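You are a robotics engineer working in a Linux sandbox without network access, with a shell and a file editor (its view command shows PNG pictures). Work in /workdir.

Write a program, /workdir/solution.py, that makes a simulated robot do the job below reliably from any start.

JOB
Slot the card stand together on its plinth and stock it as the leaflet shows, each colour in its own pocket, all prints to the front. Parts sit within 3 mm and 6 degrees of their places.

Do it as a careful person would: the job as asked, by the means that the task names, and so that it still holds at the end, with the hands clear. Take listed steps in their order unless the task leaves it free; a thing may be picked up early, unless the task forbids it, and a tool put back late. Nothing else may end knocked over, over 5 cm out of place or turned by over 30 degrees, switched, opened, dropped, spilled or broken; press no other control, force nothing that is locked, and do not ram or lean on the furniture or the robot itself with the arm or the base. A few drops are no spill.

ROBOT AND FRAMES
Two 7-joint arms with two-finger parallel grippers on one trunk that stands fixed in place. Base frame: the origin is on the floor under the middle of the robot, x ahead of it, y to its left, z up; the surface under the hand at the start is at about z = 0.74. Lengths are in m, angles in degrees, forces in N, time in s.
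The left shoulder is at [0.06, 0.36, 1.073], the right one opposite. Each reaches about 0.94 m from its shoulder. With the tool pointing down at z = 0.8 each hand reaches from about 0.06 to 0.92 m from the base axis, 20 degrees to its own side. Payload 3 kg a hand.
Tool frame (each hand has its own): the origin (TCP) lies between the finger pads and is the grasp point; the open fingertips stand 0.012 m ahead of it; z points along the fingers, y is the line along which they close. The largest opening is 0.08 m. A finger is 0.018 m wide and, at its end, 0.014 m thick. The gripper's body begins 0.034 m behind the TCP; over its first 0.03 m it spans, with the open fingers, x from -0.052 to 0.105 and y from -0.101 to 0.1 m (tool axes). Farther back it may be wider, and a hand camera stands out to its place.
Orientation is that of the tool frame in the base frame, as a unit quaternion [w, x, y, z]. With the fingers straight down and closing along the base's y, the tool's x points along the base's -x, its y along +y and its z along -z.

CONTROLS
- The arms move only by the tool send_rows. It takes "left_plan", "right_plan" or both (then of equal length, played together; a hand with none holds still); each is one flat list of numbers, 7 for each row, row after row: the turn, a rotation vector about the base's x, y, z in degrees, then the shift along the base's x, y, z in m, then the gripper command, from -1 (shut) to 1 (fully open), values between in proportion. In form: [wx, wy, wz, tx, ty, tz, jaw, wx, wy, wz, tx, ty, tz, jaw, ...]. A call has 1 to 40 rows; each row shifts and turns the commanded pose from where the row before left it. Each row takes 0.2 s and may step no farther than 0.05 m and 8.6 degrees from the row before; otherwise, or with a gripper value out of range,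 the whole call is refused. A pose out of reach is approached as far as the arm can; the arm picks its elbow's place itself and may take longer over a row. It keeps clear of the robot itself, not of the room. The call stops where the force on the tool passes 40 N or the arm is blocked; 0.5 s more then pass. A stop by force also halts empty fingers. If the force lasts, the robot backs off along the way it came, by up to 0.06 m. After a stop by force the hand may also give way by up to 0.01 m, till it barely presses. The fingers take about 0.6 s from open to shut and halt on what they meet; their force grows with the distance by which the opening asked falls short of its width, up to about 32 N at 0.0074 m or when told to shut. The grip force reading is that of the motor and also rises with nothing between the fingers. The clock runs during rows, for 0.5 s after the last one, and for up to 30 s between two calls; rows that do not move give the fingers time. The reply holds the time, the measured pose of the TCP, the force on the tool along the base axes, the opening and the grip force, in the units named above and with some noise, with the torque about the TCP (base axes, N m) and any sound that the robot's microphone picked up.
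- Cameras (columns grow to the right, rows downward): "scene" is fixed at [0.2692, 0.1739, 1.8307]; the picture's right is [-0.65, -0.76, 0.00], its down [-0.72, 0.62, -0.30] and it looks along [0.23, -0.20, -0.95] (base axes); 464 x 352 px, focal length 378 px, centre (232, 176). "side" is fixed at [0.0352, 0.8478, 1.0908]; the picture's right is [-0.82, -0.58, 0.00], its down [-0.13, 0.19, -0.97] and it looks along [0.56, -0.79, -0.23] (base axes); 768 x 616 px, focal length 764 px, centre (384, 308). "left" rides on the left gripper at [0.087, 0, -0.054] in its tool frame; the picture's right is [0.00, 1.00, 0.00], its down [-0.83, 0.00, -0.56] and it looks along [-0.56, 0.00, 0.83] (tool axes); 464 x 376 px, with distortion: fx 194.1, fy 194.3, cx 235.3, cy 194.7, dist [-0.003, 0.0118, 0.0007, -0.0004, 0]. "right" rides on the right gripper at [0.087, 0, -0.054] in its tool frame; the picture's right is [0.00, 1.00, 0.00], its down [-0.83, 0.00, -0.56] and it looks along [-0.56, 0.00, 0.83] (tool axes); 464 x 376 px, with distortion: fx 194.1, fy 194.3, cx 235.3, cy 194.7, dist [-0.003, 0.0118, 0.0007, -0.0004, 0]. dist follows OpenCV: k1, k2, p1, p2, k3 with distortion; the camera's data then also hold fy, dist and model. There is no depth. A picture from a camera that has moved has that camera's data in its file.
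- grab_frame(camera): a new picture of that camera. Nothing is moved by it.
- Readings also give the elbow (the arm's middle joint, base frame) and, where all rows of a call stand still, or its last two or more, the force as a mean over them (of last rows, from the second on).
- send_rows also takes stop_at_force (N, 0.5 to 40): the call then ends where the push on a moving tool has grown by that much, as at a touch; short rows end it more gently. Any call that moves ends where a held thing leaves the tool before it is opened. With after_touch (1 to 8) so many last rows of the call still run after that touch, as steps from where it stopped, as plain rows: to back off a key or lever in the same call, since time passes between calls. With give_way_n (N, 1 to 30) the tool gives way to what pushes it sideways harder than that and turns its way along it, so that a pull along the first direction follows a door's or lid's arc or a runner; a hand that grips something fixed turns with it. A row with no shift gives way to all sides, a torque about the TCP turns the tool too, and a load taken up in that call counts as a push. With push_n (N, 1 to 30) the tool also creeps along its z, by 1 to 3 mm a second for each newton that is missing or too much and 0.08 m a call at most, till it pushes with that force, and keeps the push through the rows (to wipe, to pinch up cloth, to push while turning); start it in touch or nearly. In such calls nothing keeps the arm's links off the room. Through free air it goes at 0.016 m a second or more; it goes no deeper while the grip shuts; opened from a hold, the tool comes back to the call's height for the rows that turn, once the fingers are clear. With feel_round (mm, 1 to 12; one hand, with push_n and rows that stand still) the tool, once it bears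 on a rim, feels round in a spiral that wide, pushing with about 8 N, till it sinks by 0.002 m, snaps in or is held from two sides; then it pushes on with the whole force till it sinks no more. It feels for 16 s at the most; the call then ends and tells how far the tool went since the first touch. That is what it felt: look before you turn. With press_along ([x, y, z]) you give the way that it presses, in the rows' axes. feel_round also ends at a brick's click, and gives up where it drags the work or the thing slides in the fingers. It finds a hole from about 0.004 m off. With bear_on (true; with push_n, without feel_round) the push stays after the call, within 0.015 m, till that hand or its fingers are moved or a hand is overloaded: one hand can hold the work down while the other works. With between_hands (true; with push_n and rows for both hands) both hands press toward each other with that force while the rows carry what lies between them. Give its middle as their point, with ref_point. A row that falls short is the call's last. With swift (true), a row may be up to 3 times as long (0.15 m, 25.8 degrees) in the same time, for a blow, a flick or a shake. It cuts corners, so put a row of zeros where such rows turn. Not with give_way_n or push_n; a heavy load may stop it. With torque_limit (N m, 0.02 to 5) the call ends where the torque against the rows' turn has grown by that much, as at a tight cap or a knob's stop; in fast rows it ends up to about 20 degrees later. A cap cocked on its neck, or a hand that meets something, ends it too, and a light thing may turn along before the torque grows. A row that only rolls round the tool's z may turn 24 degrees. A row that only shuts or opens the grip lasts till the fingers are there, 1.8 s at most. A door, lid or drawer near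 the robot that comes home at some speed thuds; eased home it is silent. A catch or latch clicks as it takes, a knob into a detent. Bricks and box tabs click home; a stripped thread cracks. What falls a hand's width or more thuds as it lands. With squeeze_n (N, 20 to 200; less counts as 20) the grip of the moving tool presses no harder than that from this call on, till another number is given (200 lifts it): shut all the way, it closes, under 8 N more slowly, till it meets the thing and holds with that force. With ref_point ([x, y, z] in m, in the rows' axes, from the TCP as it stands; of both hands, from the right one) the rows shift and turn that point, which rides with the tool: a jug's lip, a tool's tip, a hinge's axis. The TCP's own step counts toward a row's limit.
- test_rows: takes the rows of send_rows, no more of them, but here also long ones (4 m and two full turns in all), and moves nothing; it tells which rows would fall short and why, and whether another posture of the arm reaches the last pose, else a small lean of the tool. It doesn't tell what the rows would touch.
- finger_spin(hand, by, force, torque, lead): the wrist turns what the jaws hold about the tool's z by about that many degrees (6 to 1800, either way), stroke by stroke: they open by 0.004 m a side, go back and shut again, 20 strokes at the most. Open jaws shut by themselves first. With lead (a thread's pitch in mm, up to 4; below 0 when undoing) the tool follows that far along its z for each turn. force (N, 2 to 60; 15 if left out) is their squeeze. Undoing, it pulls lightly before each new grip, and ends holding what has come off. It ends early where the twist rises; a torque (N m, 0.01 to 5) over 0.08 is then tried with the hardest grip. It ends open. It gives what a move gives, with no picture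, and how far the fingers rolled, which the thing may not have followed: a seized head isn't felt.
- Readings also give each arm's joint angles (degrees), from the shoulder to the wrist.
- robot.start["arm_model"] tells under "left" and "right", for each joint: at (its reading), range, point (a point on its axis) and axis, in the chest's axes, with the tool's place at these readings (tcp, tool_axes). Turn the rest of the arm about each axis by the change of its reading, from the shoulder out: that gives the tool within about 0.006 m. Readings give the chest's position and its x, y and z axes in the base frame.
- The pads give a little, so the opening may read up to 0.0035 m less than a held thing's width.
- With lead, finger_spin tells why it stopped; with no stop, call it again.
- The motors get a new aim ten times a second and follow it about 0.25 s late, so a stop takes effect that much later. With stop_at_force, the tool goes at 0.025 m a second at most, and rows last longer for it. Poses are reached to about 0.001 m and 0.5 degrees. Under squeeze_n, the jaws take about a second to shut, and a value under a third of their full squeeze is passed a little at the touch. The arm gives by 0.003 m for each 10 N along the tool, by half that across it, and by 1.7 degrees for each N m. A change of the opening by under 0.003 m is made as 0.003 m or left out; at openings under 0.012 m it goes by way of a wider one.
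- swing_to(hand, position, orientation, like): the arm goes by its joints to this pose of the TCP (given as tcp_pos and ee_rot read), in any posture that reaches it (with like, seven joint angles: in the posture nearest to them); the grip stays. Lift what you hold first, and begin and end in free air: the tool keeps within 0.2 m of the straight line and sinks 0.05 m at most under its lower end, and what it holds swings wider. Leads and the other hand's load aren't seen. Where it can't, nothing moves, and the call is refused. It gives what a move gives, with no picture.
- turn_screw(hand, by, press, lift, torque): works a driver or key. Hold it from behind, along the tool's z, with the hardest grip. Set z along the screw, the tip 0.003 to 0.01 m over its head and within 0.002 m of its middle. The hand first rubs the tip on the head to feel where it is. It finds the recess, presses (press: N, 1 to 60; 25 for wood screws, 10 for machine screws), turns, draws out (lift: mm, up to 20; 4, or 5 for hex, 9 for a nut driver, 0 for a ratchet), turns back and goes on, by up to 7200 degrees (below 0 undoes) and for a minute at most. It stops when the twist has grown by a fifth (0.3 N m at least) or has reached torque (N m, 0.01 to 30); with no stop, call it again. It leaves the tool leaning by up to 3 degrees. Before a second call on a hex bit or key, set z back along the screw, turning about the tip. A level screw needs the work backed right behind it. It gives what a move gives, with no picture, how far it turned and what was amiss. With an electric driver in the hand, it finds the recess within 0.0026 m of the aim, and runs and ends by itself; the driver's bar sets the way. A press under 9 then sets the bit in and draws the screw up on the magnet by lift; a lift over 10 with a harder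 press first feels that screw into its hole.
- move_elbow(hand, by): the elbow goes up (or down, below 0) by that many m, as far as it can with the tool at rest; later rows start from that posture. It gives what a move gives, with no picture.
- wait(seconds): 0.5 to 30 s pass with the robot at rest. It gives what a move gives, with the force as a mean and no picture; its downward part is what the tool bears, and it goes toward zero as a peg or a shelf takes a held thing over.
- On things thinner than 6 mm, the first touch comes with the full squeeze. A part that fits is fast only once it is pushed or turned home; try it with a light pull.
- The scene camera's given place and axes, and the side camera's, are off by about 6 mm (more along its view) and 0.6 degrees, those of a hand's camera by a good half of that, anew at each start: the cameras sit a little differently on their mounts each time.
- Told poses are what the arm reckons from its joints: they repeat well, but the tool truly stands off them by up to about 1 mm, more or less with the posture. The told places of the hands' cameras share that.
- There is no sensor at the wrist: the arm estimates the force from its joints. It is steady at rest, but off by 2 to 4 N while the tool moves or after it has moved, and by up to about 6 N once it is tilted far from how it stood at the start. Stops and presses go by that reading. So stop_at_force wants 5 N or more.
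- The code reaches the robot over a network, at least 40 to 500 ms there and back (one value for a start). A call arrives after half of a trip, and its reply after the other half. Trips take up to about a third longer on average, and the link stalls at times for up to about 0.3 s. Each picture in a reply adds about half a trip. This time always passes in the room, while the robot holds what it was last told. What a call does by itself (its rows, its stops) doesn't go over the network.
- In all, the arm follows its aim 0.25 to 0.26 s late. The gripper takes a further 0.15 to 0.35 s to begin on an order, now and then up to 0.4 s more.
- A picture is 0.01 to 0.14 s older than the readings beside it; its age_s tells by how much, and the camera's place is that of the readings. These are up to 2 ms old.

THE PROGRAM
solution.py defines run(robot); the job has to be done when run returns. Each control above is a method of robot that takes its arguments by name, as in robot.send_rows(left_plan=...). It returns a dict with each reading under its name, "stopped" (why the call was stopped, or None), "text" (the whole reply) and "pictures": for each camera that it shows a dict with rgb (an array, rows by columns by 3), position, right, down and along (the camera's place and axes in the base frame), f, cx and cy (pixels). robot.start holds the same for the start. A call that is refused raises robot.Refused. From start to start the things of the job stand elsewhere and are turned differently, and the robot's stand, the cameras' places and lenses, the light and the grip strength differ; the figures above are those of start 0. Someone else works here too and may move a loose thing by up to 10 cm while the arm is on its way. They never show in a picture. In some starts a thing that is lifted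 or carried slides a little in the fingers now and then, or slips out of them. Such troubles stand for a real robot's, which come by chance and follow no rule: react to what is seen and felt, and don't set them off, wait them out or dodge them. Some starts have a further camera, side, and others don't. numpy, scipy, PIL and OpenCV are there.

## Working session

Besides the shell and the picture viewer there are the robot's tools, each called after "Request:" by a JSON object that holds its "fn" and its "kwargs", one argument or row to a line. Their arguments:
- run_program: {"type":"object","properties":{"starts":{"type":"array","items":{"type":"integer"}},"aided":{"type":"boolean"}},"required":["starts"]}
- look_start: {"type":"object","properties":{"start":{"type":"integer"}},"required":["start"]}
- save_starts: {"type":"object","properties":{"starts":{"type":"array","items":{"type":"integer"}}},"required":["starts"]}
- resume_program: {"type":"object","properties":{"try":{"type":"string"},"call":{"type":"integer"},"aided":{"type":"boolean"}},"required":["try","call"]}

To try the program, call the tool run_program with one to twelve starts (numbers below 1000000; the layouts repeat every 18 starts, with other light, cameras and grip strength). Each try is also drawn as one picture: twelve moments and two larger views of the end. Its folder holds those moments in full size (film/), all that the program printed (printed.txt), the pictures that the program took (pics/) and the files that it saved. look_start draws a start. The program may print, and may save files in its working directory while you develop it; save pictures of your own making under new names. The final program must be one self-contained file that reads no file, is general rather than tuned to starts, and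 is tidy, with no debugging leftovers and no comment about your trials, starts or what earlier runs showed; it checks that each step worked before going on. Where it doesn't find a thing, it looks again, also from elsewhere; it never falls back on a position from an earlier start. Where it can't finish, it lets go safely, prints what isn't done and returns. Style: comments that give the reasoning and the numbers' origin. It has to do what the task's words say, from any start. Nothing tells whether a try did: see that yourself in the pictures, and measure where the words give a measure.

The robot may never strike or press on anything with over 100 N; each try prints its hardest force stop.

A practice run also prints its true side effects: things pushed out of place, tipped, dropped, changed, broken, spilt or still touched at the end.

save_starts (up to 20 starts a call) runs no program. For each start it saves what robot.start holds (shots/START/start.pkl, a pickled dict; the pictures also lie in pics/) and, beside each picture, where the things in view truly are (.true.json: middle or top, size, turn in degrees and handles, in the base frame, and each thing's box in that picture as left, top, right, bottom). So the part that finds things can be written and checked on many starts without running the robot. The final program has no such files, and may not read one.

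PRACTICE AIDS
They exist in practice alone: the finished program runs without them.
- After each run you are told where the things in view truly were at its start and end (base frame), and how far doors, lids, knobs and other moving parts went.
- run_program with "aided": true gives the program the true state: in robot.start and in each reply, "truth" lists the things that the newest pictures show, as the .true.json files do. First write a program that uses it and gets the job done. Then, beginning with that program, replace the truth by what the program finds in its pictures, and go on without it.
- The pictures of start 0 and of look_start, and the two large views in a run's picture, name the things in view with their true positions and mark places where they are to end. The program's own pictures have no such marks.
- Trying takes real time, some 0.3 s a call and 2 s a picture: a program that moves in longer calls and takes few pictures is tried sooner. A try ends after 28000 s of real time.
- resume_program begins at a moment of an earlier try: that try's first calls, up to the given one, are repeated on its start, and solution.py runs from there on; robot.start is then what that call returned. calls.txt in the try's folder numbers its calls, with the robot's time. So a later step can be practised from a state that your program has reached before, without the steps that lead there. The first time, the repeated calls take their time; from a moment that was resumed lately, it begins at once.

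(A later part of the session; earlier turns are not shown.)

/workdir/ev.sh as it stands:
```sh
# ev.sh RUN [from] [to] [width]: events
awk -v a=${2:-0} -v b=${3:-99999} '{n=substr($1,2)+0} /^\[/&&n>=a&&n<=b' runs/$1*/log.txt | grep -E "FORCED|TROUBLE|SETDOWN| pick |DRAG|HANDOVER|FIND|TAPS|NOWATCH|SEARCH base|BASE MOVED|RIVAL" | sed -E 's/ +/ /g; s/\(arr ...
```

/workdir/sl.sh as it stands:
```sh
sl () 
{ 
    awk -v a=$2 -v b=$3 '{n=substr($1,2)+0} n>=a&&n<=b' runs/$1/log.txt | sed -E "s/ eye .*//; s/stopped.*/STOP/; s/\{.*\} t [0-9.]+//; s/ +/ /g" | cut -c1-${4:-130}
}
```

Request:
{"fn": "run_program", "kwargs": {
  "starts": [132,137,138,139,140,141,142,143]
}}

```text
start 132: the program ran to its end; ended at 1340 s after 622 calls; force stops 1, the hardest at 46 N; side effects: none; picture: runs/059_start132/film.png
truly, at the start (base frame, m): card stand plinth middle [0.571, 0.018, 0.748], turned -87.0 degrees; price sign middle [0.414, 0.271, 0.77], turned -74.0 degrees; low cross board middle [0.457, 0.283, 0.777], turned -74.0 degrees; cross board middle [0.5, 0.296, 0.792], turned -74.0 degrees; cross board middle [0.544, 0.308, 0.792], turned -74.0 degrees; tall cross board middle [0.587, 0.321, 0.797], turned -74.0 degrees; stepped cheek middle [0.63, 0.333, 0.802], turned -74.0 degrees; stepped cheek middle [0.673, 0.346, 0.802], turned -74.0 degrees; pocket shelf middle [0.395, -0.26, 0.778], turned -90.0 degrees; pocket shelf middle [0.454, -0.26, 0.778], turned -90.0 degrees; pocket shelf middle [0.513, -0.26, 0.778], turned -90.0 degrees; note card pack middle [0.746, -0.39, 0.79], turned 136.0 degrees; note card pack middle [0.766, -0.283, 0.79], turned 149.0 degrees; note card pack middle [0.572, -0.316, 0.798], turned -90.0 degrees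; note card pack middle [0.724, -0.161, 0.796], turned -163.0 degrees; note card pack middle [0.628, -0.204, 0.798], turned -90.0 degrees
truly, at the end (base frame, m): card stand plinth middle [0.571, 0.018, 0.748], turned -87.0 degrees; price sign middle [0.363, 0.391, 0.77], turned -62.0 degrees; low cross board middle [0.528, 0.015, 0.787], turned -87.0 degrees; cross board middle [0.564, 0.018, 0.802], turned -87.0 degrees; cross board middle [0.54, 0.357, 0.77], turned -62.0 degrees; tall cross board middle [0.524, 0.478, 0.798], turned -62.0 degrees; stepped cheek middle [0.586, -0.051, 0.799], turned 3.0 degrees; stepped cheek middle [0.578, 0.088, 0.799], turned 3.0 degrees; pocket shelf middle [0.395, -0.26, 0.778], turned -90.0 degrees; pocket shelf middle [0.454, -0.26, 0.778], turned -90.0 degrees; pocket shelf middle [0.513, -0.26, 0.778], turned -90.0 degrees; note card pack middle [0.746, -0.39, 0.79], turned 136.0 degrees; note card pack middle [0.766, -0.283, 0.79], turned 149.0 degrees; note card pack middle [0.572, -0.316, 0.798], turned -90.0 degrees; note card pack middle [0.724, -0.161, 0.796], turned -163.0 degrees; note card pack middle [0.628, -0.204, 0.798], turned -90.0 degrees
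Stopped, since there is no way to grasp the board 3. Not done: price sign, board 3, board 4, shelf 1, shelf 2, shelf 3, pink pack, red pack, yellow pack, green pack, blue pack, purple pack.

start 137: the program ran to its end; ended at 2025 s after 678 calls; force stops 1, the hardest at 47 N; side effects: none; picture: runs/059_start137/film.png
truly, at the start (base frame, m): card stand plinth middle [0.508, 0.077, 0.748], turned -92.0 degrees; price sign middle [0.371, 0.397, 0.77], turned -105.0 degrees; low cross board middle [0.415, 0.385, 0.777], turned -105.0 degrees; cross board middle [0.458, 0.374, 0.792], turned -105.0 degrees; cross board middle [0.502, 0.362, 0.792], turned -105.0 degrees; tall cross board middle [0.545, 0.35, 0.797], turned -105.0 degrees; stepped cheek middle [0.589, 0.339, 0.802], turned -105.0 degrees; stepped cheek middle [0.632, 0.327, 0.802], turned -105.0 degrees; pocket shelf middle [0.345, -0.21, 0.778], turned -90.0 degrees; pocket shelf middle [0.404, -0.21, 0.778], turned -90.0 degrees; pocket shelf middle [0.463, -0.21, 0.778], turned -90.0 degrees; note card pack middle [0.555, -0.375, 0.765], turned -55.0 degrees; note card pack middle [0.641, -0.176, 0.798], turned 122.0 degrees; note card pack middle [0.457, -0.4, 0.752], turned 163.0 degrees; note card pack middle [0.77, -0.279, 0.79], turned -70.0 degrees; note card pack middle [0.578, -0.154, 0.798], turned -90.0 degrees
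truly, at the end (base frame, m): card stand plinth middle [0.507, 0.077, 0.748], turned -92.0 degrees; price sign middle [0.432, 0.418, 0.77], turned -101.0 degrees; low cross board middle [0.464, 0.078, 0.787], turned 89.0 degrees; cross board middle [0.501, 0.077, 0.802], turned -91.0 degrees; cross board middle [0.637, 0.307, 0.773], turned -99.0 degrees; tall cross board middle [0.606, 0.381, 0.798], turned -101.0 degrees; stepped cheek middle [0.517, 0.007, 0.799], turned -2.0 degrees; stepped cheek middle [0.52, 0.147, 0.799], turned -1.0 degrees; pocket shelf middle [0.345, -0.21, 0.778], turned -90.0 degrees; pocket shelf middle [0.404, -0.21, 0.778], turned -90.0 degrees; pocket shelf middle [0.463, -0.21, 0.778], turned -90.0 degrees; note card pack middle [0.555, -0.375, 0.765], turned -55.0 degrees; note card pack middle [0.641, -0.176, 0.798], turned 122.0 degrees; note card pack middle [0.457, -0.4, 0.752], turned 163.0 degrees; note card pack middle [0.77, -0.279, 0.79], turned -70.0 degrees; note card pack middle [0.578, -0.154, 0.798], turned -90.0 degrees
Stopped, since the fingers met something at the board 3. Not done: price sign, board 3, board 4, shelf 1, shelf 2, shelf 3, pink pack, red pack, yellow pack, green pack, blue pack, purple pack.

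start 138: the program ran to its end; ended at 661 s after 326 calls; force stops 0; side effects: none; picture: runs/059_start138/film.png
truly, at the start (base frame, m): card stand plinth middle [0.57, -0.022, 0.748], turned -84.0 degrees; price sign middle [0.435, 0.31, 0.77], turned -100.0 degrees; low cross board middle [0.479, 0.302, 0.777], turned -100.0 degrees; cross board middle [0.523, 0.294, 0.792], turned -100.0 degrees; cross board middle [0.568, 0.286, 0.792], turned -100.0 degrees; tall cross board middle [0.612, 0.278, 0.797], turned -100.0 degrees; stepped cheek middle [0.656, 0.27, 0.802], turned -100.0 degrees; stepped cheek middle [0.7, 0.263, 0.802], turned -100.0 degrees; pocket shelf middle [0.395, -0.31, 0.778], turned -90.0 degrees; pocket shelf middle [0.454, -0.31, 0.778], turned -90.0 degrees; pocket shelf middle [0.513, -0.31, 0.778], turned -90.0 degrees; note card pack middle [0.669, -0.458, 0.79], turned -157.0 degrees; note card pack middle [0.739, -0.328, 0.79], turned -100.0 degrees; note card pack middle [0.558, -0.473, 0.79], turned -146.0 degrees; note card pack middle [0.648, -0.355, 0.798], turned -131.0 degrees; note card pack middle [0.615, -0.132, 0.764], turned 7.0 degrees
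truly, at the end (base frame, m): card stand plinth middle [0.57, -0.022, 0.748], turned -84.0 degrees; price sign middle [0.434, 0.31, 0.77], turned -100.0 degrees; low cross board middle [0.527, -0.026, 0.787], turned 96.0 degrees; cross board middle [0.564, -0.023, 0.802], turned -84.0 degrees; cross board middle [0.599, -0.019, 0.832], turned -84.0 degrees; tall cross board middle [0.635, -0.015, 0.867], turned -84.0 degrees; stepped cheek middle [0.589, -0.091, 0.799], turned 6.0 degrees; stepped cheek middle [0.574, 0.049, 0.799], turned 6.0 degrees; pocket shelf middle [0.395, -0.31, 0.778], turned -90.0 degrees; pocket shelf middle [0.454, -0.31, 0.778], turned -90.0 degrees; pocket shelf middle [0.513, -0.31, 0.778], turned -90.0 degrees; note card pack middle [0.669, -0.458, 0.79], turned -157.0 degrees; note card pack middle [0.739, -0.328, 0.79], turned -100.0 degrees; note card pack middle [0.558, -0.473, 0.79], turned -146.0 degrees; note card pack middle [0.648, -0.355, 0.798], turned -131.0 degrees; note card pack middle [0.425, 0.134, 0.79], turned 30.0 degrees
Stopped, since the test is over. Not done: price sign, shelf 1, shelf 2, shelf 3, pink pack, red pack, yellow pack, green pack, blue pack, purple pack.

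start 139: the program ran to its end; ended at 355 s after 169 calls; force stops 0; side effects: none; picture: runs/059_start139/film.png
truly, at the start (base frame, m): card stand plinth middle [0.516, 0.065, 0.748], turned -90.0 degrees; price sign middle [0.387, 0.319, 0.77], turned -77.0 degrees; low cross board middle [0.431, 0.329, 0.777], turned -77.0 degrees; cross board middle [0.475, 0.339, 0.792], turned -77.0 degrees; cross board middle [0.519, 0.349, 0.792], turned -77.0 degrees; tall cross board middle [0.563, 0.359, 0.797], turned -77.0 degrees; stepped cheek middle [0.607, 0.369, 0.802], turned -77.0 degrees; stepped cheek middle [0.65, 0.378, 0.802], turned -77.0 degrees; pocket shelf middle [0.304, -0.164, 0.774], turned -97.0 degrees; pocket shelf middle [0.404, -0.21, 0.778], turned -90.0 degrees; pocket shelf middle [0.463, -0.21, 0.778], turned -90.0 degrees; note card pack middle [0.598, -0.399, 0.752], turned -133.0 degrees; note card pack middle [0.701, -0.143, 0.768], turned -89.0 degrees; note card pack middle [0.522, -0.266, 0.798], turned -90.0 degrees; note card pack middle [0.733, -0.25, 0.79], turned 60.0 degrees; note card pack middle [0.578, -0.154, 0.798], turned -90.0 degrees
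truly, at the end (base frame, m): card stand plinth middle [0.515, 0.065, 0.748], turned -90.0 degrees; price sign middle [0.387, 0.319, 0.77], turned -77.0 degrees; low cross board middle [0.452, 0.327, 0.781], turned -77.0 degrees; cross board middle [0.477, 0.34, 0.792], turned -77.0 degrees; cross board middle [0.519, 0.349, 0.792], turned -77.0 degrees; tall cross board middle [0.563, 0.359, 0.797], turned -77.0 degrees; stepped cheek middle [0.526, -0.005, 0.799], turned 0.0 degrees; stepped cheek middle [0.525, 0.135, 0.799], turned 0.0 degrees; pocket shelf middle [0.304, -0.164, 0.774], turned -97.0 degrees; pocket shelf middle [0.404, -0.21, 0.778], turned -90.0 degrees; pocket shelf middle [0.463, -0.21, 0.778], turned -90.0 degrees; note card pack middle [0.598, -0.399, 0.752], turned -133.0 degrees; note card pack middle [0.701, -0.143, 0.768], turned -89.0 degrees; note card pack middle [0.522, -0.266, 0.798], turned -90.0 degrees; note card pack middle [0.733, -0.25, 0.79], turned 60.0 degrees; note card pack middle [0.578, -0.154, 0.798], turned -90.0 degrees
solution.py:1811: RuntimeWarning: Mean of empty slice.
  middle = points.mean(0)
  ret = um.true_divide(
EXC TypeError('cannot unpack non-iterable NoneType object')

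start 140: the program ran to its end; ended at 543 s after 276 calls; force stops 0; side effects: none; picture: runs/059_start140/film.png
truly, at the start (base frame, m): card stand plinth middle [0.602, 0.127, 0.748], turned -89.0 degrees; price sign middle [0.461, 0.448, 0.77], turned -105.0 degrees; low cross board middle [0.504, 0.437, 0.777], turned -105.0 degrees; cross board middle [0.548, 0.425, 0.792], turned -105.0 degrees; cross board middle [0.591, 0.413, 0.792], turned -105.0 degrees; tall cross board middle [0.635, 0.401, 0.797], turned -105.0 degrees; stepped cheek middle [0.678, 0.389, 0.802], turned -105.0 degrees; stepped cheek middle [0.721, 0.377, 0.802], turned -105.0 degrees; pocket shelf middle [0.445, -0.21, 0.778], turned -90.0 degrees; pocket shelf middle [0.496, -0.255, 0.778], turned 88.0 degrees; pocket shelf middle [0.563, -0.21, 0.778], turned -90.0 degrees; note card pack middle [0.678, -0.266, 0.798], turned -90.0 degrees; note card pack middle [0.753, -0.095, 0.798], turned -170.0 degrees; note card pack middle [0.622, -0.266, 0.798], turned -90.0 degrees; note card pack middle [0.75, -0.223, 0.798], turned 110.0 degrees; note card pack middle [0.678, -0.154, 0.798], turned -90.0 degrees
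truly, at the end (base frame, m): card stand plinth middle [0.602, 0.127, 0.748], turned -89.0 degrees; price sign middle [0.462, 0.449, 0.77], turned -105.0 degrees; low cross board middle [0.559, 0.125, 0.787], turned -89.0 degrees; cross board middle [0.595, 0.126, 0.802], turned 91.0 degrees; cross board middle [0.631, 0.127, 0.832], turned 91.0 degrees; tall cross board middle [0.667, 0.128, 0.867], turned -89.0 degrees; stepped cheek middle [0.614, 0.057, 0.799], turned 1.0 degrees; stepped cheek middle [0.611, 0.197, 0.799], turned 1.0 degrees; pocket shelf middle [0.445, -0.21, 0.778], turned -90.0 degrees; pocket shelf middle [0.496, -0.255, 0.778], turned 88.0 degrees; pocket shelf middle [0.563, -0.21, 0.778], turned -90.0 degrees; note card pack middle [0.678, -0.266, 0.798], turned -90.0 degrees; note card pack middle [0.753, -0.095, 0.798], turned -170.0 degrees; note card pack middle [0.622, -0.266, 0.798], turned -90.0 degrees; note card pack middle [0.75, -0.223, 0.798], turned 110.0 degrees; note card pack middle [0.678, -0.154, 0.798], turned -90.0 degrees
Stopped, since the test is over. Not done: price sign, shelf 1, shelf 2, shelf 3, pink pack, red pack, yellow pack, green pack, blue pack, purple pack.

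start 141: the program ran to its end; ended at 3519 s after 1365 calls; force stops 1, the hardest at 100 N; side effects: none; picture: runs/059_start141/film.png
truly, at the start (base frame, m): card stand plinth middle [0.5, -0.017, 0.748], turned -106.0 degrees; price sign middle [0.38, 0.258, 0.77], turned -92.0 degrees; low cross board middle [0.425, 0.256, 0.777], turned -92.0 degrees; cross board middle [0.47, 0.254, 0.792], turned -92.0 degrees; cross board middle [0.515, 0.252, 0.792], turned -92.0 degrees; tall cross board middle [0.56, 0.25, 0.797], turned -92.0 degrees; stepped cheek middle [0.605, 0.248, 0.802], turned -92.0 degrees; stepped cheek middle [0.65, 0.246, 0.802], turned -92.0 degrees; pocket shelf middle [0.345, -0.31, 0.778], turned -90.0 degrees; pocket shelf middle [0.404, -0.31, 0.778], turned -90.0 degrees; pocket shelf middle [0.463, -0.31, 0.778], turned -90.0 degrees; note card pack middle [0.578, -0.366, 0.798], turned -90.0 degrees; note card pack middle [0.65, -0.219, 0.798], turned -47.0 degrees; note card pack middle [0.522, -0.366, 0.798], turned -90.0 degrees; note card pack middle [0.725, -0.383, 0.752], turned -127.0 degrees; note card pack middle [0.578, -0.254, 0.798], turned -90.0 degrees
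truly, at the end (base frame, m): card stand plinth middle [0.485, -0.031, 0.748], turned -106.0 degrees; price sign middle [0.384, 0.263, 0.77], turned -94.0 degrees; low cross board middle [0.443, -0.02, 0.787], turned -106.0 degrees; cross board middle [0.478, -0.03, 0.802], turned -106.0 degrees; cross board middle [0.512, -0.04, 0.832], turned -106.0 degrees; tall cross board middle [0.555, -0.021, 0.867], turned -106.0 degrees; stepped cheek middle [0.476, -0.103, 0.799], turned -16.0 degrees; stepped cheek middle [0.514, 0.032, 0.799], turned -16.0 degrees; pocket shelf middle [0.349, -0.317, 0.778], turned -91.0 degrees; pocket shelf middle [0.405, -0.31, 0.778], turned -90.0 degrees; pocket shelf middle [0.455, -0.309, 0.778], turned -90.0 degrees; note card pack middle [0.579, -0.367, 0.798], turned -90.0 degrees; note card pack middle [0.634, -0.526, 0.79], turned -151.0 degrees; note card pack middle [0.523, -0.37, 0.798], turned -88.0 degrees; note card pack middle [0.47, -0.523, 0.79], turned -1.0 degrees; note card pack middle [0.526, -0.292, 0.784], turned -91.0 degrees
Stopped, since the board 4 does not show clearly. Not done: price sign, board 4, shelf 1, shelf 2, shelf 3, pink pack, red pack, yellow pack, green pack, blue pack, purple pack.

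start 142: the program ran to its end; ended at 645 s after 299 calls; force stops 0; side effects: none; picture: runs/059_start142/film.png
truly, at the start (base frame, m): card stand plinth middle [0.468, -0.022, 0.748], turned -87.0 degrees; price sign middle [0.31, 0.227, 0.77], turned -75.0 degrees; low cross board middle [0.353, 0.239, 0.777], turned -75.0 degrees; cross board middle [0.397, 0.25, 0.792], turned -75.0 degrees; cross board middle [0.44, 0.262, 0.792], turned -75.0 degrees; tall cross board middle [0.484, 0.273, 0.797], turned -75.0 degrees; stepped cheek middle [0.527, 0.285, 0.802], turned -75.0 degrees; stepped cheek middle [0.571, 0.296, 0.802], turned -75.0 degrees; pocket shelf middle [0.276, -0.261, 0.778], turned -106.0 degrees; pocket shelf middle [0.349, -0.305, 0.778], turned -92.0 degrees; pocket shelf middle [0.418, -0.359, 0.778], turned -88.0 degrees; note card pack middle [0.543, -0.391, 0.798], turned -30.0 degrees; note card pack middle [0.593, -0.31, 0.798], turned 3.0 degrees; note card pack middle [0.467, -0.457, 0.795], turned -102.0 degrees; note card pack middle [0.698, -0.323, 0.79], turned 22.0 degrees; note card pack middle [0.54, -0.221, 0.798], turned 142.0 degrees
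truly, at the end (base frame, m): card stand plinth middle [0.468, -0.022, 0.748], turned -87.0 degrees; price sign middle [0.31, 0.227, 0.77], turned -75.0 degrees; low cross board middle [0.426, -0.024, 0.787], turned -87.0 degrees; cross board middle [0.461, -0.022, 0.802], turned -87.0 degrees; cross board middle [0.498, -0.021, 0.832], turned -88.0 degrees; tall cross board middle [0.534, -0.019, 0.867], turned -87.0 degrees; stepped cheek middle [0.483, -0.091, 0.799], turned 3.0 degrees; stepped cheek middle [0.477, 0.048, 0.799], turned 3.0 degrees; pocket shelf middle [0.276, -0.261, 0.778], turned -106.0 degrees; pocket shelf middle [0.349, -0.305, 0.778], turned -92.0 degrees; pocket shelf middle [0.418, -0.359, 0.778], turned -88.0 degrees; note card pack middle [0.543, -0.391, 0.798], turned -30.0 degrees; note card pack middle [0.593, -0.31, 0.798], turned 3.0 degrees; note card pack middle [0.467, -0.457, 0.795], turned -102.0 degrees; note card pack middle [0.698, -0.323, 0.79], turned 22.0 degrees; note card pack middle [0.54, -0.221, 0.798], turned 142.0 degrees
Stopped, since the test is over. Not done: price sign, shelf 1, shelf 2, shelf 3, pink pack, red pack, yellow pack, green pack, blue pack, purple pack.

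start 143: the program ran to its end; ended at 1452 s after 820 calls; force stops 0; side effects: none; picture: runs/059_start143/film.png
truly, at the start (base frame, m): card stand plinth middle [0.469, -0.024, 0.748], turned -96.0 degrees; price sign middle [0.308, 0.271, 0.77], turned -89.0 degrees; low cross board middle [0.353, 0.272, 0.777], turned -89.0 degrees; cross board middle [0.398, 0.273, 0.792], turned -89.0 degrees; cross board middle [0.443, 0.274, 0.792], turned -89.0 degrees; tall cross board middle [0.488, 0.275, 0.797], turned -89.0 degrees; stepped cheek middle [0.533, 0.276, 0.802], turned -89.0 degrees; stepped cheek middle [0.578, 0.276, 0.802], turned -89.0 degrees; pocket shelf middle [0.295, -0.31, 0.778], turned -90.0 degrees; pocket shelf middle [0.354, -0.31, 0.778], turned -90.0 degrees; pocket shelf middle [0.413, -0.31, 0.778], turned -90.0 degrees; note card pack middle [0.616, -0.508, 0.752], turned 178.0 degrees; note card pack middle [0.712, -0.327, 0.79], turned 69.0 degrees; note card pack middle [0.472, -0.366, 0.798], turned -90.0 degrees; note card pack middle [0.634, -0.376, 0.795], turned 16.0 degrees; note card pack middle [0.528, -0.254, 0.798], turned -90.0 degrees
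truly, at the end (base frame, m): card stand plinth middle [0.469, -0.024, 0.748], turned -96.0 degrees; price sign middle [0.308, 0.271, 0.77], turned -89.0 degrees; low cross board middle [0.353, 0.272, 0.777], turned -89.0 degrees; cross board middle [0.398, 0.273, 0.792], turned -89.0 degrees; cross board middle [0.443, 0.274, 0.792], turned -89.0 degrees; tall cross board middle [0.488, 0.275, 0.797], turned -89.0 degrees; stepped cheek middle [0.462, -0.038, 0.758], turned 4.0 degrees; stepped cheek middle [0.578, 0.276, 0.802], turned -89.0 degrees; pocket shelf middle [0.295, -0.31, 0.778], turned -90.0 degrees; pocket shelf middle [0.354, -0.31, 0.778], turned -90.0 degrees; pocket shelf middle [0.413, -0.31, 0.778], turned -90.0 degrees; note card pack middle [0.616, -0.508, 0.752], turned 178.0 degrees; note card pack middle [0.712, -0.327, 0.79], turned 69.0 degrees; note card pack middle [0.472, -0.366, 0.798], turned -90.0 degrees; note card pack middle [0.634, -0.376, 0.795], turned 16.0 degrees; note card pack middle [0.528, -0.254, 0.798], turned -90.0 degrees
Stopped, since the cheek 1 is not to be found. Not done: price sign, board 1, board 2, board 3, board 4, cheek 1, cheek 2, shelf 1, shelf 2, shelf 3, pink pack, red pack, yellow pack, green pack, blue pack, purple pack.
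```

```bash
cd /workdir
. ./sl.sh; grep -n "passed 40\|40 N\|blocked\|force on the tool" runs/059_start141/log.txt | cut -c1-200 | head -5; bash ev.sh 059_start141 100 9999 105 | awk '/FORCED/{f=1} f' | grep -v "False" | head -40
```

```text
139:[103]    send_ l 14 {'stop_at_force': 9} t 209.2 [525.2 -97.6 829.7] F [0.3, -0.9, 0.6] gap 5.0 stopped in row 14 (left hand): the force on the tool changed by as much as was asked; the commanded 
176:[133]    send_ l 13 {'stop_at_force': 9} t 251.6 [565.2  36.6 830.8] F [-0.7, 0.3, 0.8] gap 5.0 stopped in row 13 (left hand): the force on the tool changed by as much as was asked; the commanded 
215:[166]    send_ l 20 {'stop_at_force': 9} t 297.9 [459.1  -5.7 818.1] F [0.6, 0.0, 0.2] gap 4.3 stopped in row 20 (left hand): the force on the tool changed by as much as was asked; the commanded p
258:[201]    send_ l 20 {'stop_at_force': 9} t 359.7 [493.6 -16.  836.3] F [0.3, 0.2, -0.8] gap 5.0 stopped in row 19 (left hand): the force on the tool changed by as much as was asked; the commanded 
300:[236]    send_ l 20 {'stop_at_force': 9} t 416.9 [528.7 -26.  866.2] F [0.3, -0.8, 0.0] gap 5.0 stopped in row 20 (left hand): the force on the tool changed by as much as was asked; the commanded 
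[251] FORCED drop board 4 0.03 [0.56 0.24 1.01]
[253] !! insert : the held thing left the tool
[270] FIND board 4 True [634, 34.1 , 784] [-0. , -0.54, 0.84]
[282] FIND board 4 True [687, -30.77, 742] [0.02, -1. , 0.03]
[282] FIND outline board 4 True [687, -31.93, 742] [0. , -1. , -0.02]
[292] DRAG board 4 right [4.25 -59.85 0. ]
[308] DRAG board 4 right [-8.55 119 0. ]
[324] DRAG board 4 right [-24.15 -97.04 0. ]
[347] DRAG board 4 right [4.29 -59.85 -0. ]
[368] DRAG board 4 right [-19.23 -77.65 0. ]
[388] DRAG board 4 right [-14.38 -58.25 0. ]
[410] DRAG board 4 right [19.41 -4.82 0. ]
[430] DRAG board 4 right [-30.5 -25.88 0. ]
[456] pick yellow pack right cost 1.2 w 24 open 42 at [0. 0. 37.] lean [0.01 -0. -1. ]
[463] SETDOWN yellow pack [0.64 -0.52 0.79] [0. 0. 1.]
[466] RIVAL yellow pack [-1.8 -0.01 -3.19 0.03 -0.51 -0.01]
[475] pick board 4 right cost 8.5 w 27 open 61 at [87.61 13.32 5.25] lean [0.22 -0.11 -0.97]
[484] HANDOVER board 4 [0.54 0.03 1.01] [0. 0.85 0.53]
[485] !! hand_over : stopped in row 2 (right hand): the held thing left the tool
[494] FIND board 4 True [668, -47.82, 743] [0.02, 1. , -0.04]
[494] FIND outline board 4 True [668 , -47.76, 743] [0.02, 1. , -0.03]
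[501] DRAG board 4 right [-24.71 31.46 0. ]
[515] pick board 4 right cost 7.7 w 27 open 61 at [89.2 11.5 2.5] lean [-0. -0. -1.]
[524] HANDOVER board 4 [0.56 -0.09 1.01] [0. 0.85 0.53]
[532] RIVAL board 4 [8.73 -19.35 -28.42 53.99 -12.87 24.12]
[533] !! hand_over : stopped (right hand): the held thing left the tool
[544] FIND board 4 True [663 , -201, 750] [0.06, 1. , 0.02]
[544] FIND outline board 4 True [663 , -201, 751] [0.06, 1. , 0.08]
[558] FIND green pack True [523, -289, 778] [0.13, 0.97, -0.22]
[562] pick green pack right cost 1.7 w 24 open 34 at [0. 0. 37.] lean [-0.97 -0.06 0.22]
[563] !! pick : there is no free way for the right hand
[567] pick red pack right cost 5.6 w 76 open 80 at [0. -13. 0.] lean [-0.4 0.29 -0.87]
[574] SETDOWN red pack [0.47 -0.52 0.79] [0. 0. 1.]
[578] RIVAL red pack [0.1 6.56 -0.08 0.41 0.03 0.04]
[601] FIND purple pack True [465, -259, 777] [-0.35, 0.93, 0.11]
[601] FIND outline purple pack True [465, -259, 777] [-0.35, 0.93, 0.11]
[605] pick purple pack right cost 1.5 w 24 open 42 at [0. 0. 37.] lean [0.94 -0.26 -0.2 ]
[608] !! pick : the right arm has bumped into something
[610] !! look_about : the right camera cannot get a view
[612] !! look_about : the right camera cannot get a view
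```

```bash
cd /workdir && awk '{n=substr($1,2)+0} n>=604&&n<=612' runs/059_start141/log.txt | grep -v " fit " | sed -E 's/ +/ /g' | cut -c1-260 | head -12; cat src/g_cell.py | sed -n 1,175p
```

```text
[604] swing r 0 t 1454.4 [ 369.3 -177.7 825.5] F [-3.1, 2.3, 3.3] gap 79.9 
[605] writing purple pack 1 0.05
[605] writing purple pack -1 0.05
[605] LABEL purple pack False 0 0.1
[605] pick purple pack right cost 1.5 w 24 open 42 at [ 0. 0. 37.] dir [ 0.26 0. -0.97] lean [ 0.94 -0.26 -0.2 ]
[606] send_ r 1 t 1456.3 [ 369.3 -177.9 850. ] F [-3.6, 3.1, 2.7] gap 79.9 
[607] swing r 0 t 1460.2 [ 377.2 -242.7 882.9] F [-5.9, 2.1, 1.4] gap 79.9 
[608] send_ r 3 t 1461.4 [ 378.2 -243.2 835.3] F [-5.7, 3.2, 2.8] gap 79.9 stopped in row 3 (right hand): the force on the tool passed its limit at 100 N (the readings are from after the stop); the commanded pose is now the m stops so far:1, the hardest at 100
[608] TROUBLE in pick : the right arm has bumped into something
[608] RECOVER
[609] send_ r 1 t 1462.2 [ 378.5 -243. 835.6] F [-5.9, 2.8, 2.4] gap 79.9 stops so far:1, the hardest at 100 N
[610] send_ r 6 t 1464.0 [ 326.1 -228.8 846.4] F [-5.1, 2.0, 1.8] gap 79.9 stops so far:1, the hardest at 100 N
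# ---------------------------------------------------------------- moving and looking with both arms

TABLE_BOX = boxes_mm([[200, 2000, -2000, 2000, 0, TABLE / MM]])
CAMERA_BOX = boxes_mm([[-30, 30] * 3])
OWN_PALM = boxes_mm([[-44, 30, -101, 101, -60, -32]])  # what a hand's camera sees of its palm


def hand_boxes(gap):
    return np.r_[PALM, finger_boxes(gap)]


def back(T, mm):
    """The tool drawn back along its fingers."""
    return T @ shift(z=-mm)


def viewing(point, yaw, tilt, distance, aside=12):
    """The tool pose whose camera has the point `aside` degrees off its axis, clear of the fingers."""
    tool = turn("z", yaw) @ turn("y", tilt) @ DOWN
    sight = (tool @ CAMERA @ turn("x", aside))[:3, 2]
    return pose(point - sight * distance - put(tool, CAMERA[:3, 3])) @ tool


@functools.lru_cache(maxsize=None)
def viewings(distance):
    """Tool poses that look at the origin. From a tilt of 30 degrees on the camera looks away from
    its own hand, and so gets close to things that the other hand is busy with."""
    return np.array([viewing(np.zeros(3), yaw, tilt, distance + more, aside) for yaw in range(-180, 180, 20)
                     for tilt, aside in ((-30, 10), (-15, 12), (0, 12), (15, 12), (30, 22), (45, 24), (57, 24))
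                     for more in (0, 0.03, 0.06, 0.1, 0.14, 0.19)])


def in_picture(tools, points):
    """For each tool pose, which points its camera has in view past the open fingers."""
    local = np.einsum("nji,nmj->nmi", tools[:, :3, :3], points - tools[:, None, :3, 3])
    x, y, z = np.moveaxis(put(inv(CAMERA), local), -1, 0)
    own = Solids([(np.r_[OWN_PALM, finger_boxes(80)], np.eye(4))]).hide(local.reshape(-1, 3), CAMERA[:3, 3])
    return (abs(x) < 1.05 * z) & (abs(y) < 0.85 * z) & ~own.reshape(z.shape)  # the lens less a margin


class Cell:
    """The robot in its scene."""

    def __init__(self, robot):
        self.robot, self.readings, self.scene = robot, dict(robot.start), Scene()
        self.left, self.right = self.arms = [Arm(robot, name, self.readings) for name in HANDS]
        self.unseen = 0     # mm: how tall a thing can be that has not been found yet
        self.setbacks = []  # arms and tool poses that did not work out
        self.fixtures = [(CAMERA_BOX, pose(picture["position"]))
                         for name, picture in robot.start["pictures"].items() if name not in HANDS]
        self.parking = {arm: self._parking(arm) for arm in self.arms}
        self.parked = {arm: arm.model.solve(self.parking[arm])[0][0] for arm in self.arms}

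    def _parking(self, arm):
        """Swung out to its own side, as far as the fixed cameras leave room."""
        for swing in (65, 55, 45, 35):
            tool = pose([*arm.model.points[0, :2], 1.1]) @ turn("z", swing * arm.model.side) @ shift(400) @ DOWN
            if self.room_to_things(arm, arm.model.solve(tool)[0], Solids(self.fixtures))[0] > 30:
                break
        return tool

    def other(self, arm):
        return self.left if arm is self.right else self.right

    def load(self, arm):
        return next((thing for thing in self.scene.things if thing.parent is arm), None)

    def standing(self, *but):
        return [(np.r_[RACK.boxes, RACK_POSTS] if thing.shape is RACK else thing.shape.boxes, thing.T)
                for thing in self.scene.known(*but) if thing.parent not in self.arms]

    def obstacles(self, *but):
        return Solids([(TABLE_BOX, shift(z=self.unseen))] + self.fixtures + self.standing(*but))

    def dislike(self, arm, tools):
        """A cost for tool poses within about 30 mm and 15 degrees of a setback."""
        return sum(4 * np.exp(-np.linalg.norm((tools - tool)[:, :3] * [3, 3, 3, 30], axis=(1, 2)))
                   for which, tool in self.setbacks if which is arm)

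    def room_to_things(self, arm, postures, obstacles):
        """How far (mm) the arm, its hand and its load stay from the obstacles."""
        tools, load = arm.model.chain(postures)[0], self.load(arm)
        balls, radii = arm.model.balls(postures)
        room = np.minimum(obstacles.clearance(hand_boxes(arm.gap if load else 80), tools),
                          (obstacles.to_points(balls).min(2) - radii).min(1))
        return (np.minimum(room, obstacles.clearance(load.shape.hull, tools @ load.local)) if load else room) / MM

    def room_between(self, arm, postures, other_posture, but=None):
        """How far (mm) the arm in each posture stays from the other arm in one posture, beyond
        the 40 mm that the robot itself insists on. Their loads count, but for one that is to change hands."""
        other, load = self.other(arm), self.load(arm)
        tools, other_tool = arm.model.chain(postures)[0], other.model.chain(other_posture)[0][0]
        balls, radii = arm.model.balls(postures)
        other_balls = other.model.balls(other_posture)[0][0]
        other_hand = Solids([(hand_boxes(80), other_tool)] + [
            (thing.shape.hull, other_tool @ thing.local) for thing in self.scene.known(but) if thing.parent is other])
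        seen_from_tool = np.einsum("nji,nbj->nbi", tools[:, :3, :3], other_balls - tools[:, None, :3, 3])
        rooms = [(np.linalg.norm(balls[:, :, None] - other_balls, axis=3) - radii[:, None] - radii).min((1, 2)),
                 (other_hand.to_points(balls).min(2) - radii).min(1),
                 (Solids([(hand_boxes(80), np.eye(4))]).to_points(seen_from_tool).min(2) - radii).min(1),
                 other_hand.clearance(hand_boxes(80), tools, 0.08)]
        if load:
            rooms.append(other_hand.clearance(load.shape.hull, tools @ load.local) + 0.03)
        return np.min(rooms, 0) / MM - 40

    def _route(self, arm, goal, posture):
        """Up, across by the joints, and down again, as low as is clear: two postures, or None."""
        lifts = np.array([0, 25, 55, 90, 130, 180, 240])
        obstacles, other_posture, ends = self.obstacles(), self.other(arm).joints, []
        for T, seed in ((arm.aim, arm.joints), (goal, posture)):
            postures, reach = arm.model.solve([raised(T, lift) for lift in lifts], seed)
            to_other = self.room_between(arm, postures, other_posture)
            free = (reach > 0) & (to_other > min(0, to_other[0]) - 6) | (lifts == 0)
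            ends.append(postures[:np.argmin(np.r_[free, False])])
        for i, j in sorted(np.ndindex(len(ends[0]), len(ends[1])), key=lambda ij: sum(lifts[list(ij)])):
            shares = np.linspace(0, 1, int(abs(ends[0][i] - ends[1][j]).max() / (2 * DEG)) + 5)
            path = ends[0][i] + (ends[1][j] - ends[0][i]) * shares[:, None]
            # The joints lag unevenly at speed, so the way needs more room than its ends.
            tcp = arm.model.chain(path)[0][:, :3, 3]
            away = np.linalg.norm(tcp[:, None] - tcp[[0, -1]], axis=2).min(1) / MM
            needed = np.minimum(8 + away / 4, 25)
            to_other = self.room_between(arm, path, other_posture)
            if ((self.room_to_things(arm, path, obstacles) > needed).all()
                    and (to_other > np.minimum(needed - 20, to_other[0] - 3 + away / 4)).all()):
                return raised(arm.aim, lifts[i]), path, raised(goal, lifts[j])
        return None

    def _swing(self, arm, path, goal):
        """swing_to keeps to the direct way only if that strays little, so long ways are halved."""
        tools = arm.model.chain(path)[0]
        tcp, half = tools[:, :3, 3], len(path) // 2
        stray = np.linalg.norm(tcp - np.linspace(tcp[0], tcp[-1], len(tcp)), axis=1).max()
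        if len(path) > 8 and (stray > 0.12 or tcp[:, 2].min() < tcp[[0, -1], 2].min() - 0.03):
            self._swing(arm, path[:half + 1], tools[half])
            self._swing(arm, path[half:], goal)
        elif not arm.swing(goal, path[-1]):
            # swing_to keeps farther from the other arm's base than rows do.
            arm.line(*tools[3:-1:3], goal, step=40)

    def go(self, arm, goal, posture=None):
        """Through free air to a pose, in a posture near the given one. Says whether there was a way."""
        postures, reach = arm.model.solve(goal, posture)
        route = reach[0] > 0 and self._route(arm, goal, postures[0])
        if not route:
            return False
        up, path, above = route
        try:
            if apart(arm.aim, up)[0] > 1:
                arm.line(up, step=40)
            self._swing(arm, path, above)
            if apart(above, goal)[0] > 1:
                arm.line(goal, step=40)
        except NoWay:
            return False
        return True

    def go_round(self, arm, goal, posture=None):
        return self.go(arm, goal, posture) or (self.go(arm, self.ready(arm)) and self.go(arm, goal, posture))

    def travel(self, arm, goal, onward=None):
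        """Like go, but if need be the other arm makes way, and this one goes by open space.
        The posture is one from which the arm can go straight on to `onward`, and up again."""
        other, onward = self.other(arm), goal if onward is None else onward
        posture = arm.model.solve(onward)[0][0]
        ahead = arm.model.solve([goal, onward, raised(onward, 130)], posture)[0]
        if self.room_between(arm, ahead, other.joints).min() > 15 and self.go(arm, goal, posture):
            return
        if not (self.is_parked(other) or self.go_round(other, self.parking[other])):
            for each in (arm, other):  # this arm may be what bars the other one's way
                self.go_round(each, self.parking[each])
        if not self.go_round(arm, goal, posture):
            raise NoWay(f"there is no free way for the {arm.name} hand")

    @staticmethod
    def ready(arm):
```

```bash
cd /workdir && ls && wc -l src/*.py
```

```text
__pycache__
b0_flat.txt
b1_flat.txt
bench.py
build.py
cal0.pkl
cal1.pkl
chk.py
core0.py
data
det.sh
dev.py
devlib.py
drop.json
e1.py
e10.py
e11.py
e12.py
e13.py
e14.py
e15.py
e16.py
e17.py
e18.py
e19.py
e2.py
e20.py
e21.py
e22.py
e23.py
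e24.py
e25.py
e26.py
e27.py
e28.py
e29.py
e3.py
e30.py
e31.py
e32.py
e33.py
e34.py
e35.py
e36.py
e37.py
e4.py
e5.py
e6.py
e7.py
e8.py
e9.py
ed.py
ev.sh
exp.py
faces.pkl
ins.sh
lg.sh
lib.py
libdev.py
log0.pkl
log1.pkl
m1.py
m2.py
meas.py
off.py
offd.py
par.sh
pics
resume.json
rs.py
runs
sh.sh
shots
sizes.py
sl.sh
slips.py
smoke.py
solution.py
src
src_bak1
src_bak10
src_bak11
src_bak12
src_bak13
src_bak14
src_bak2
src_bak3
src_bak4
src_bak5
src_bak6
src_bak7
src_bak8
src_bak9
start0
t.py
t10.py
t100.py
t101.py
t102.py
t103.py
t104.py
t105.py
t106.py
t107.py
t108.py
t109.py
t11.py
t110.py
t111.py
t112.py
t113.py
t114.py
t115.py
t116.py
t117.py
t118.py
t119.py
t12.py
t120.py
t121.py
t122.py
t123.py
t124.py
t13.py
t14.py
t15.py
t16.py
t17.py
t18.py
t19.py
t2.py
t20.py
t21.py
t22.py
t23.py
t24.py
t25.py
t26.py
t27.py
t28.py
t3.py
t30.py
t31.py
t32.py
t33.py
t34.py
t35.py
t36.py
t37.py
t38.py
t39.py
t4.py
t40.py
t41.py
t42.py
t43.py
t44.py
t45.py
t46.py
t5.py
t6.py
t69.py
t7.py
t8.py
t85.py
t87.py
t9.py
t90.py
t91.py
t92.py
t93.py
t94.py
t95.py
t96.py
t_det.py
tools.py
tpost.py
tr.sh
ttab.py
v
vend.py
vfin.py
vm.py
vo.py
vs.py
vv.py
x1.py
x10.py
x11.py
x2.py
x3.py
x4.py
x5.py
x6.py
x7.py
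x8.py
x9.py
x_collect.py
    83 src/a_head.py
   128 src/b_parts.py
   147 src/c_body.py
   234 src/d_sight.py
   529 src/e_find.py
   113 src/f_arm.py
   254 src/g_cell.py
    91 src/h_plan.py
   311 src/i_watch.py
   846 src/j_job.py
  2736 total
```

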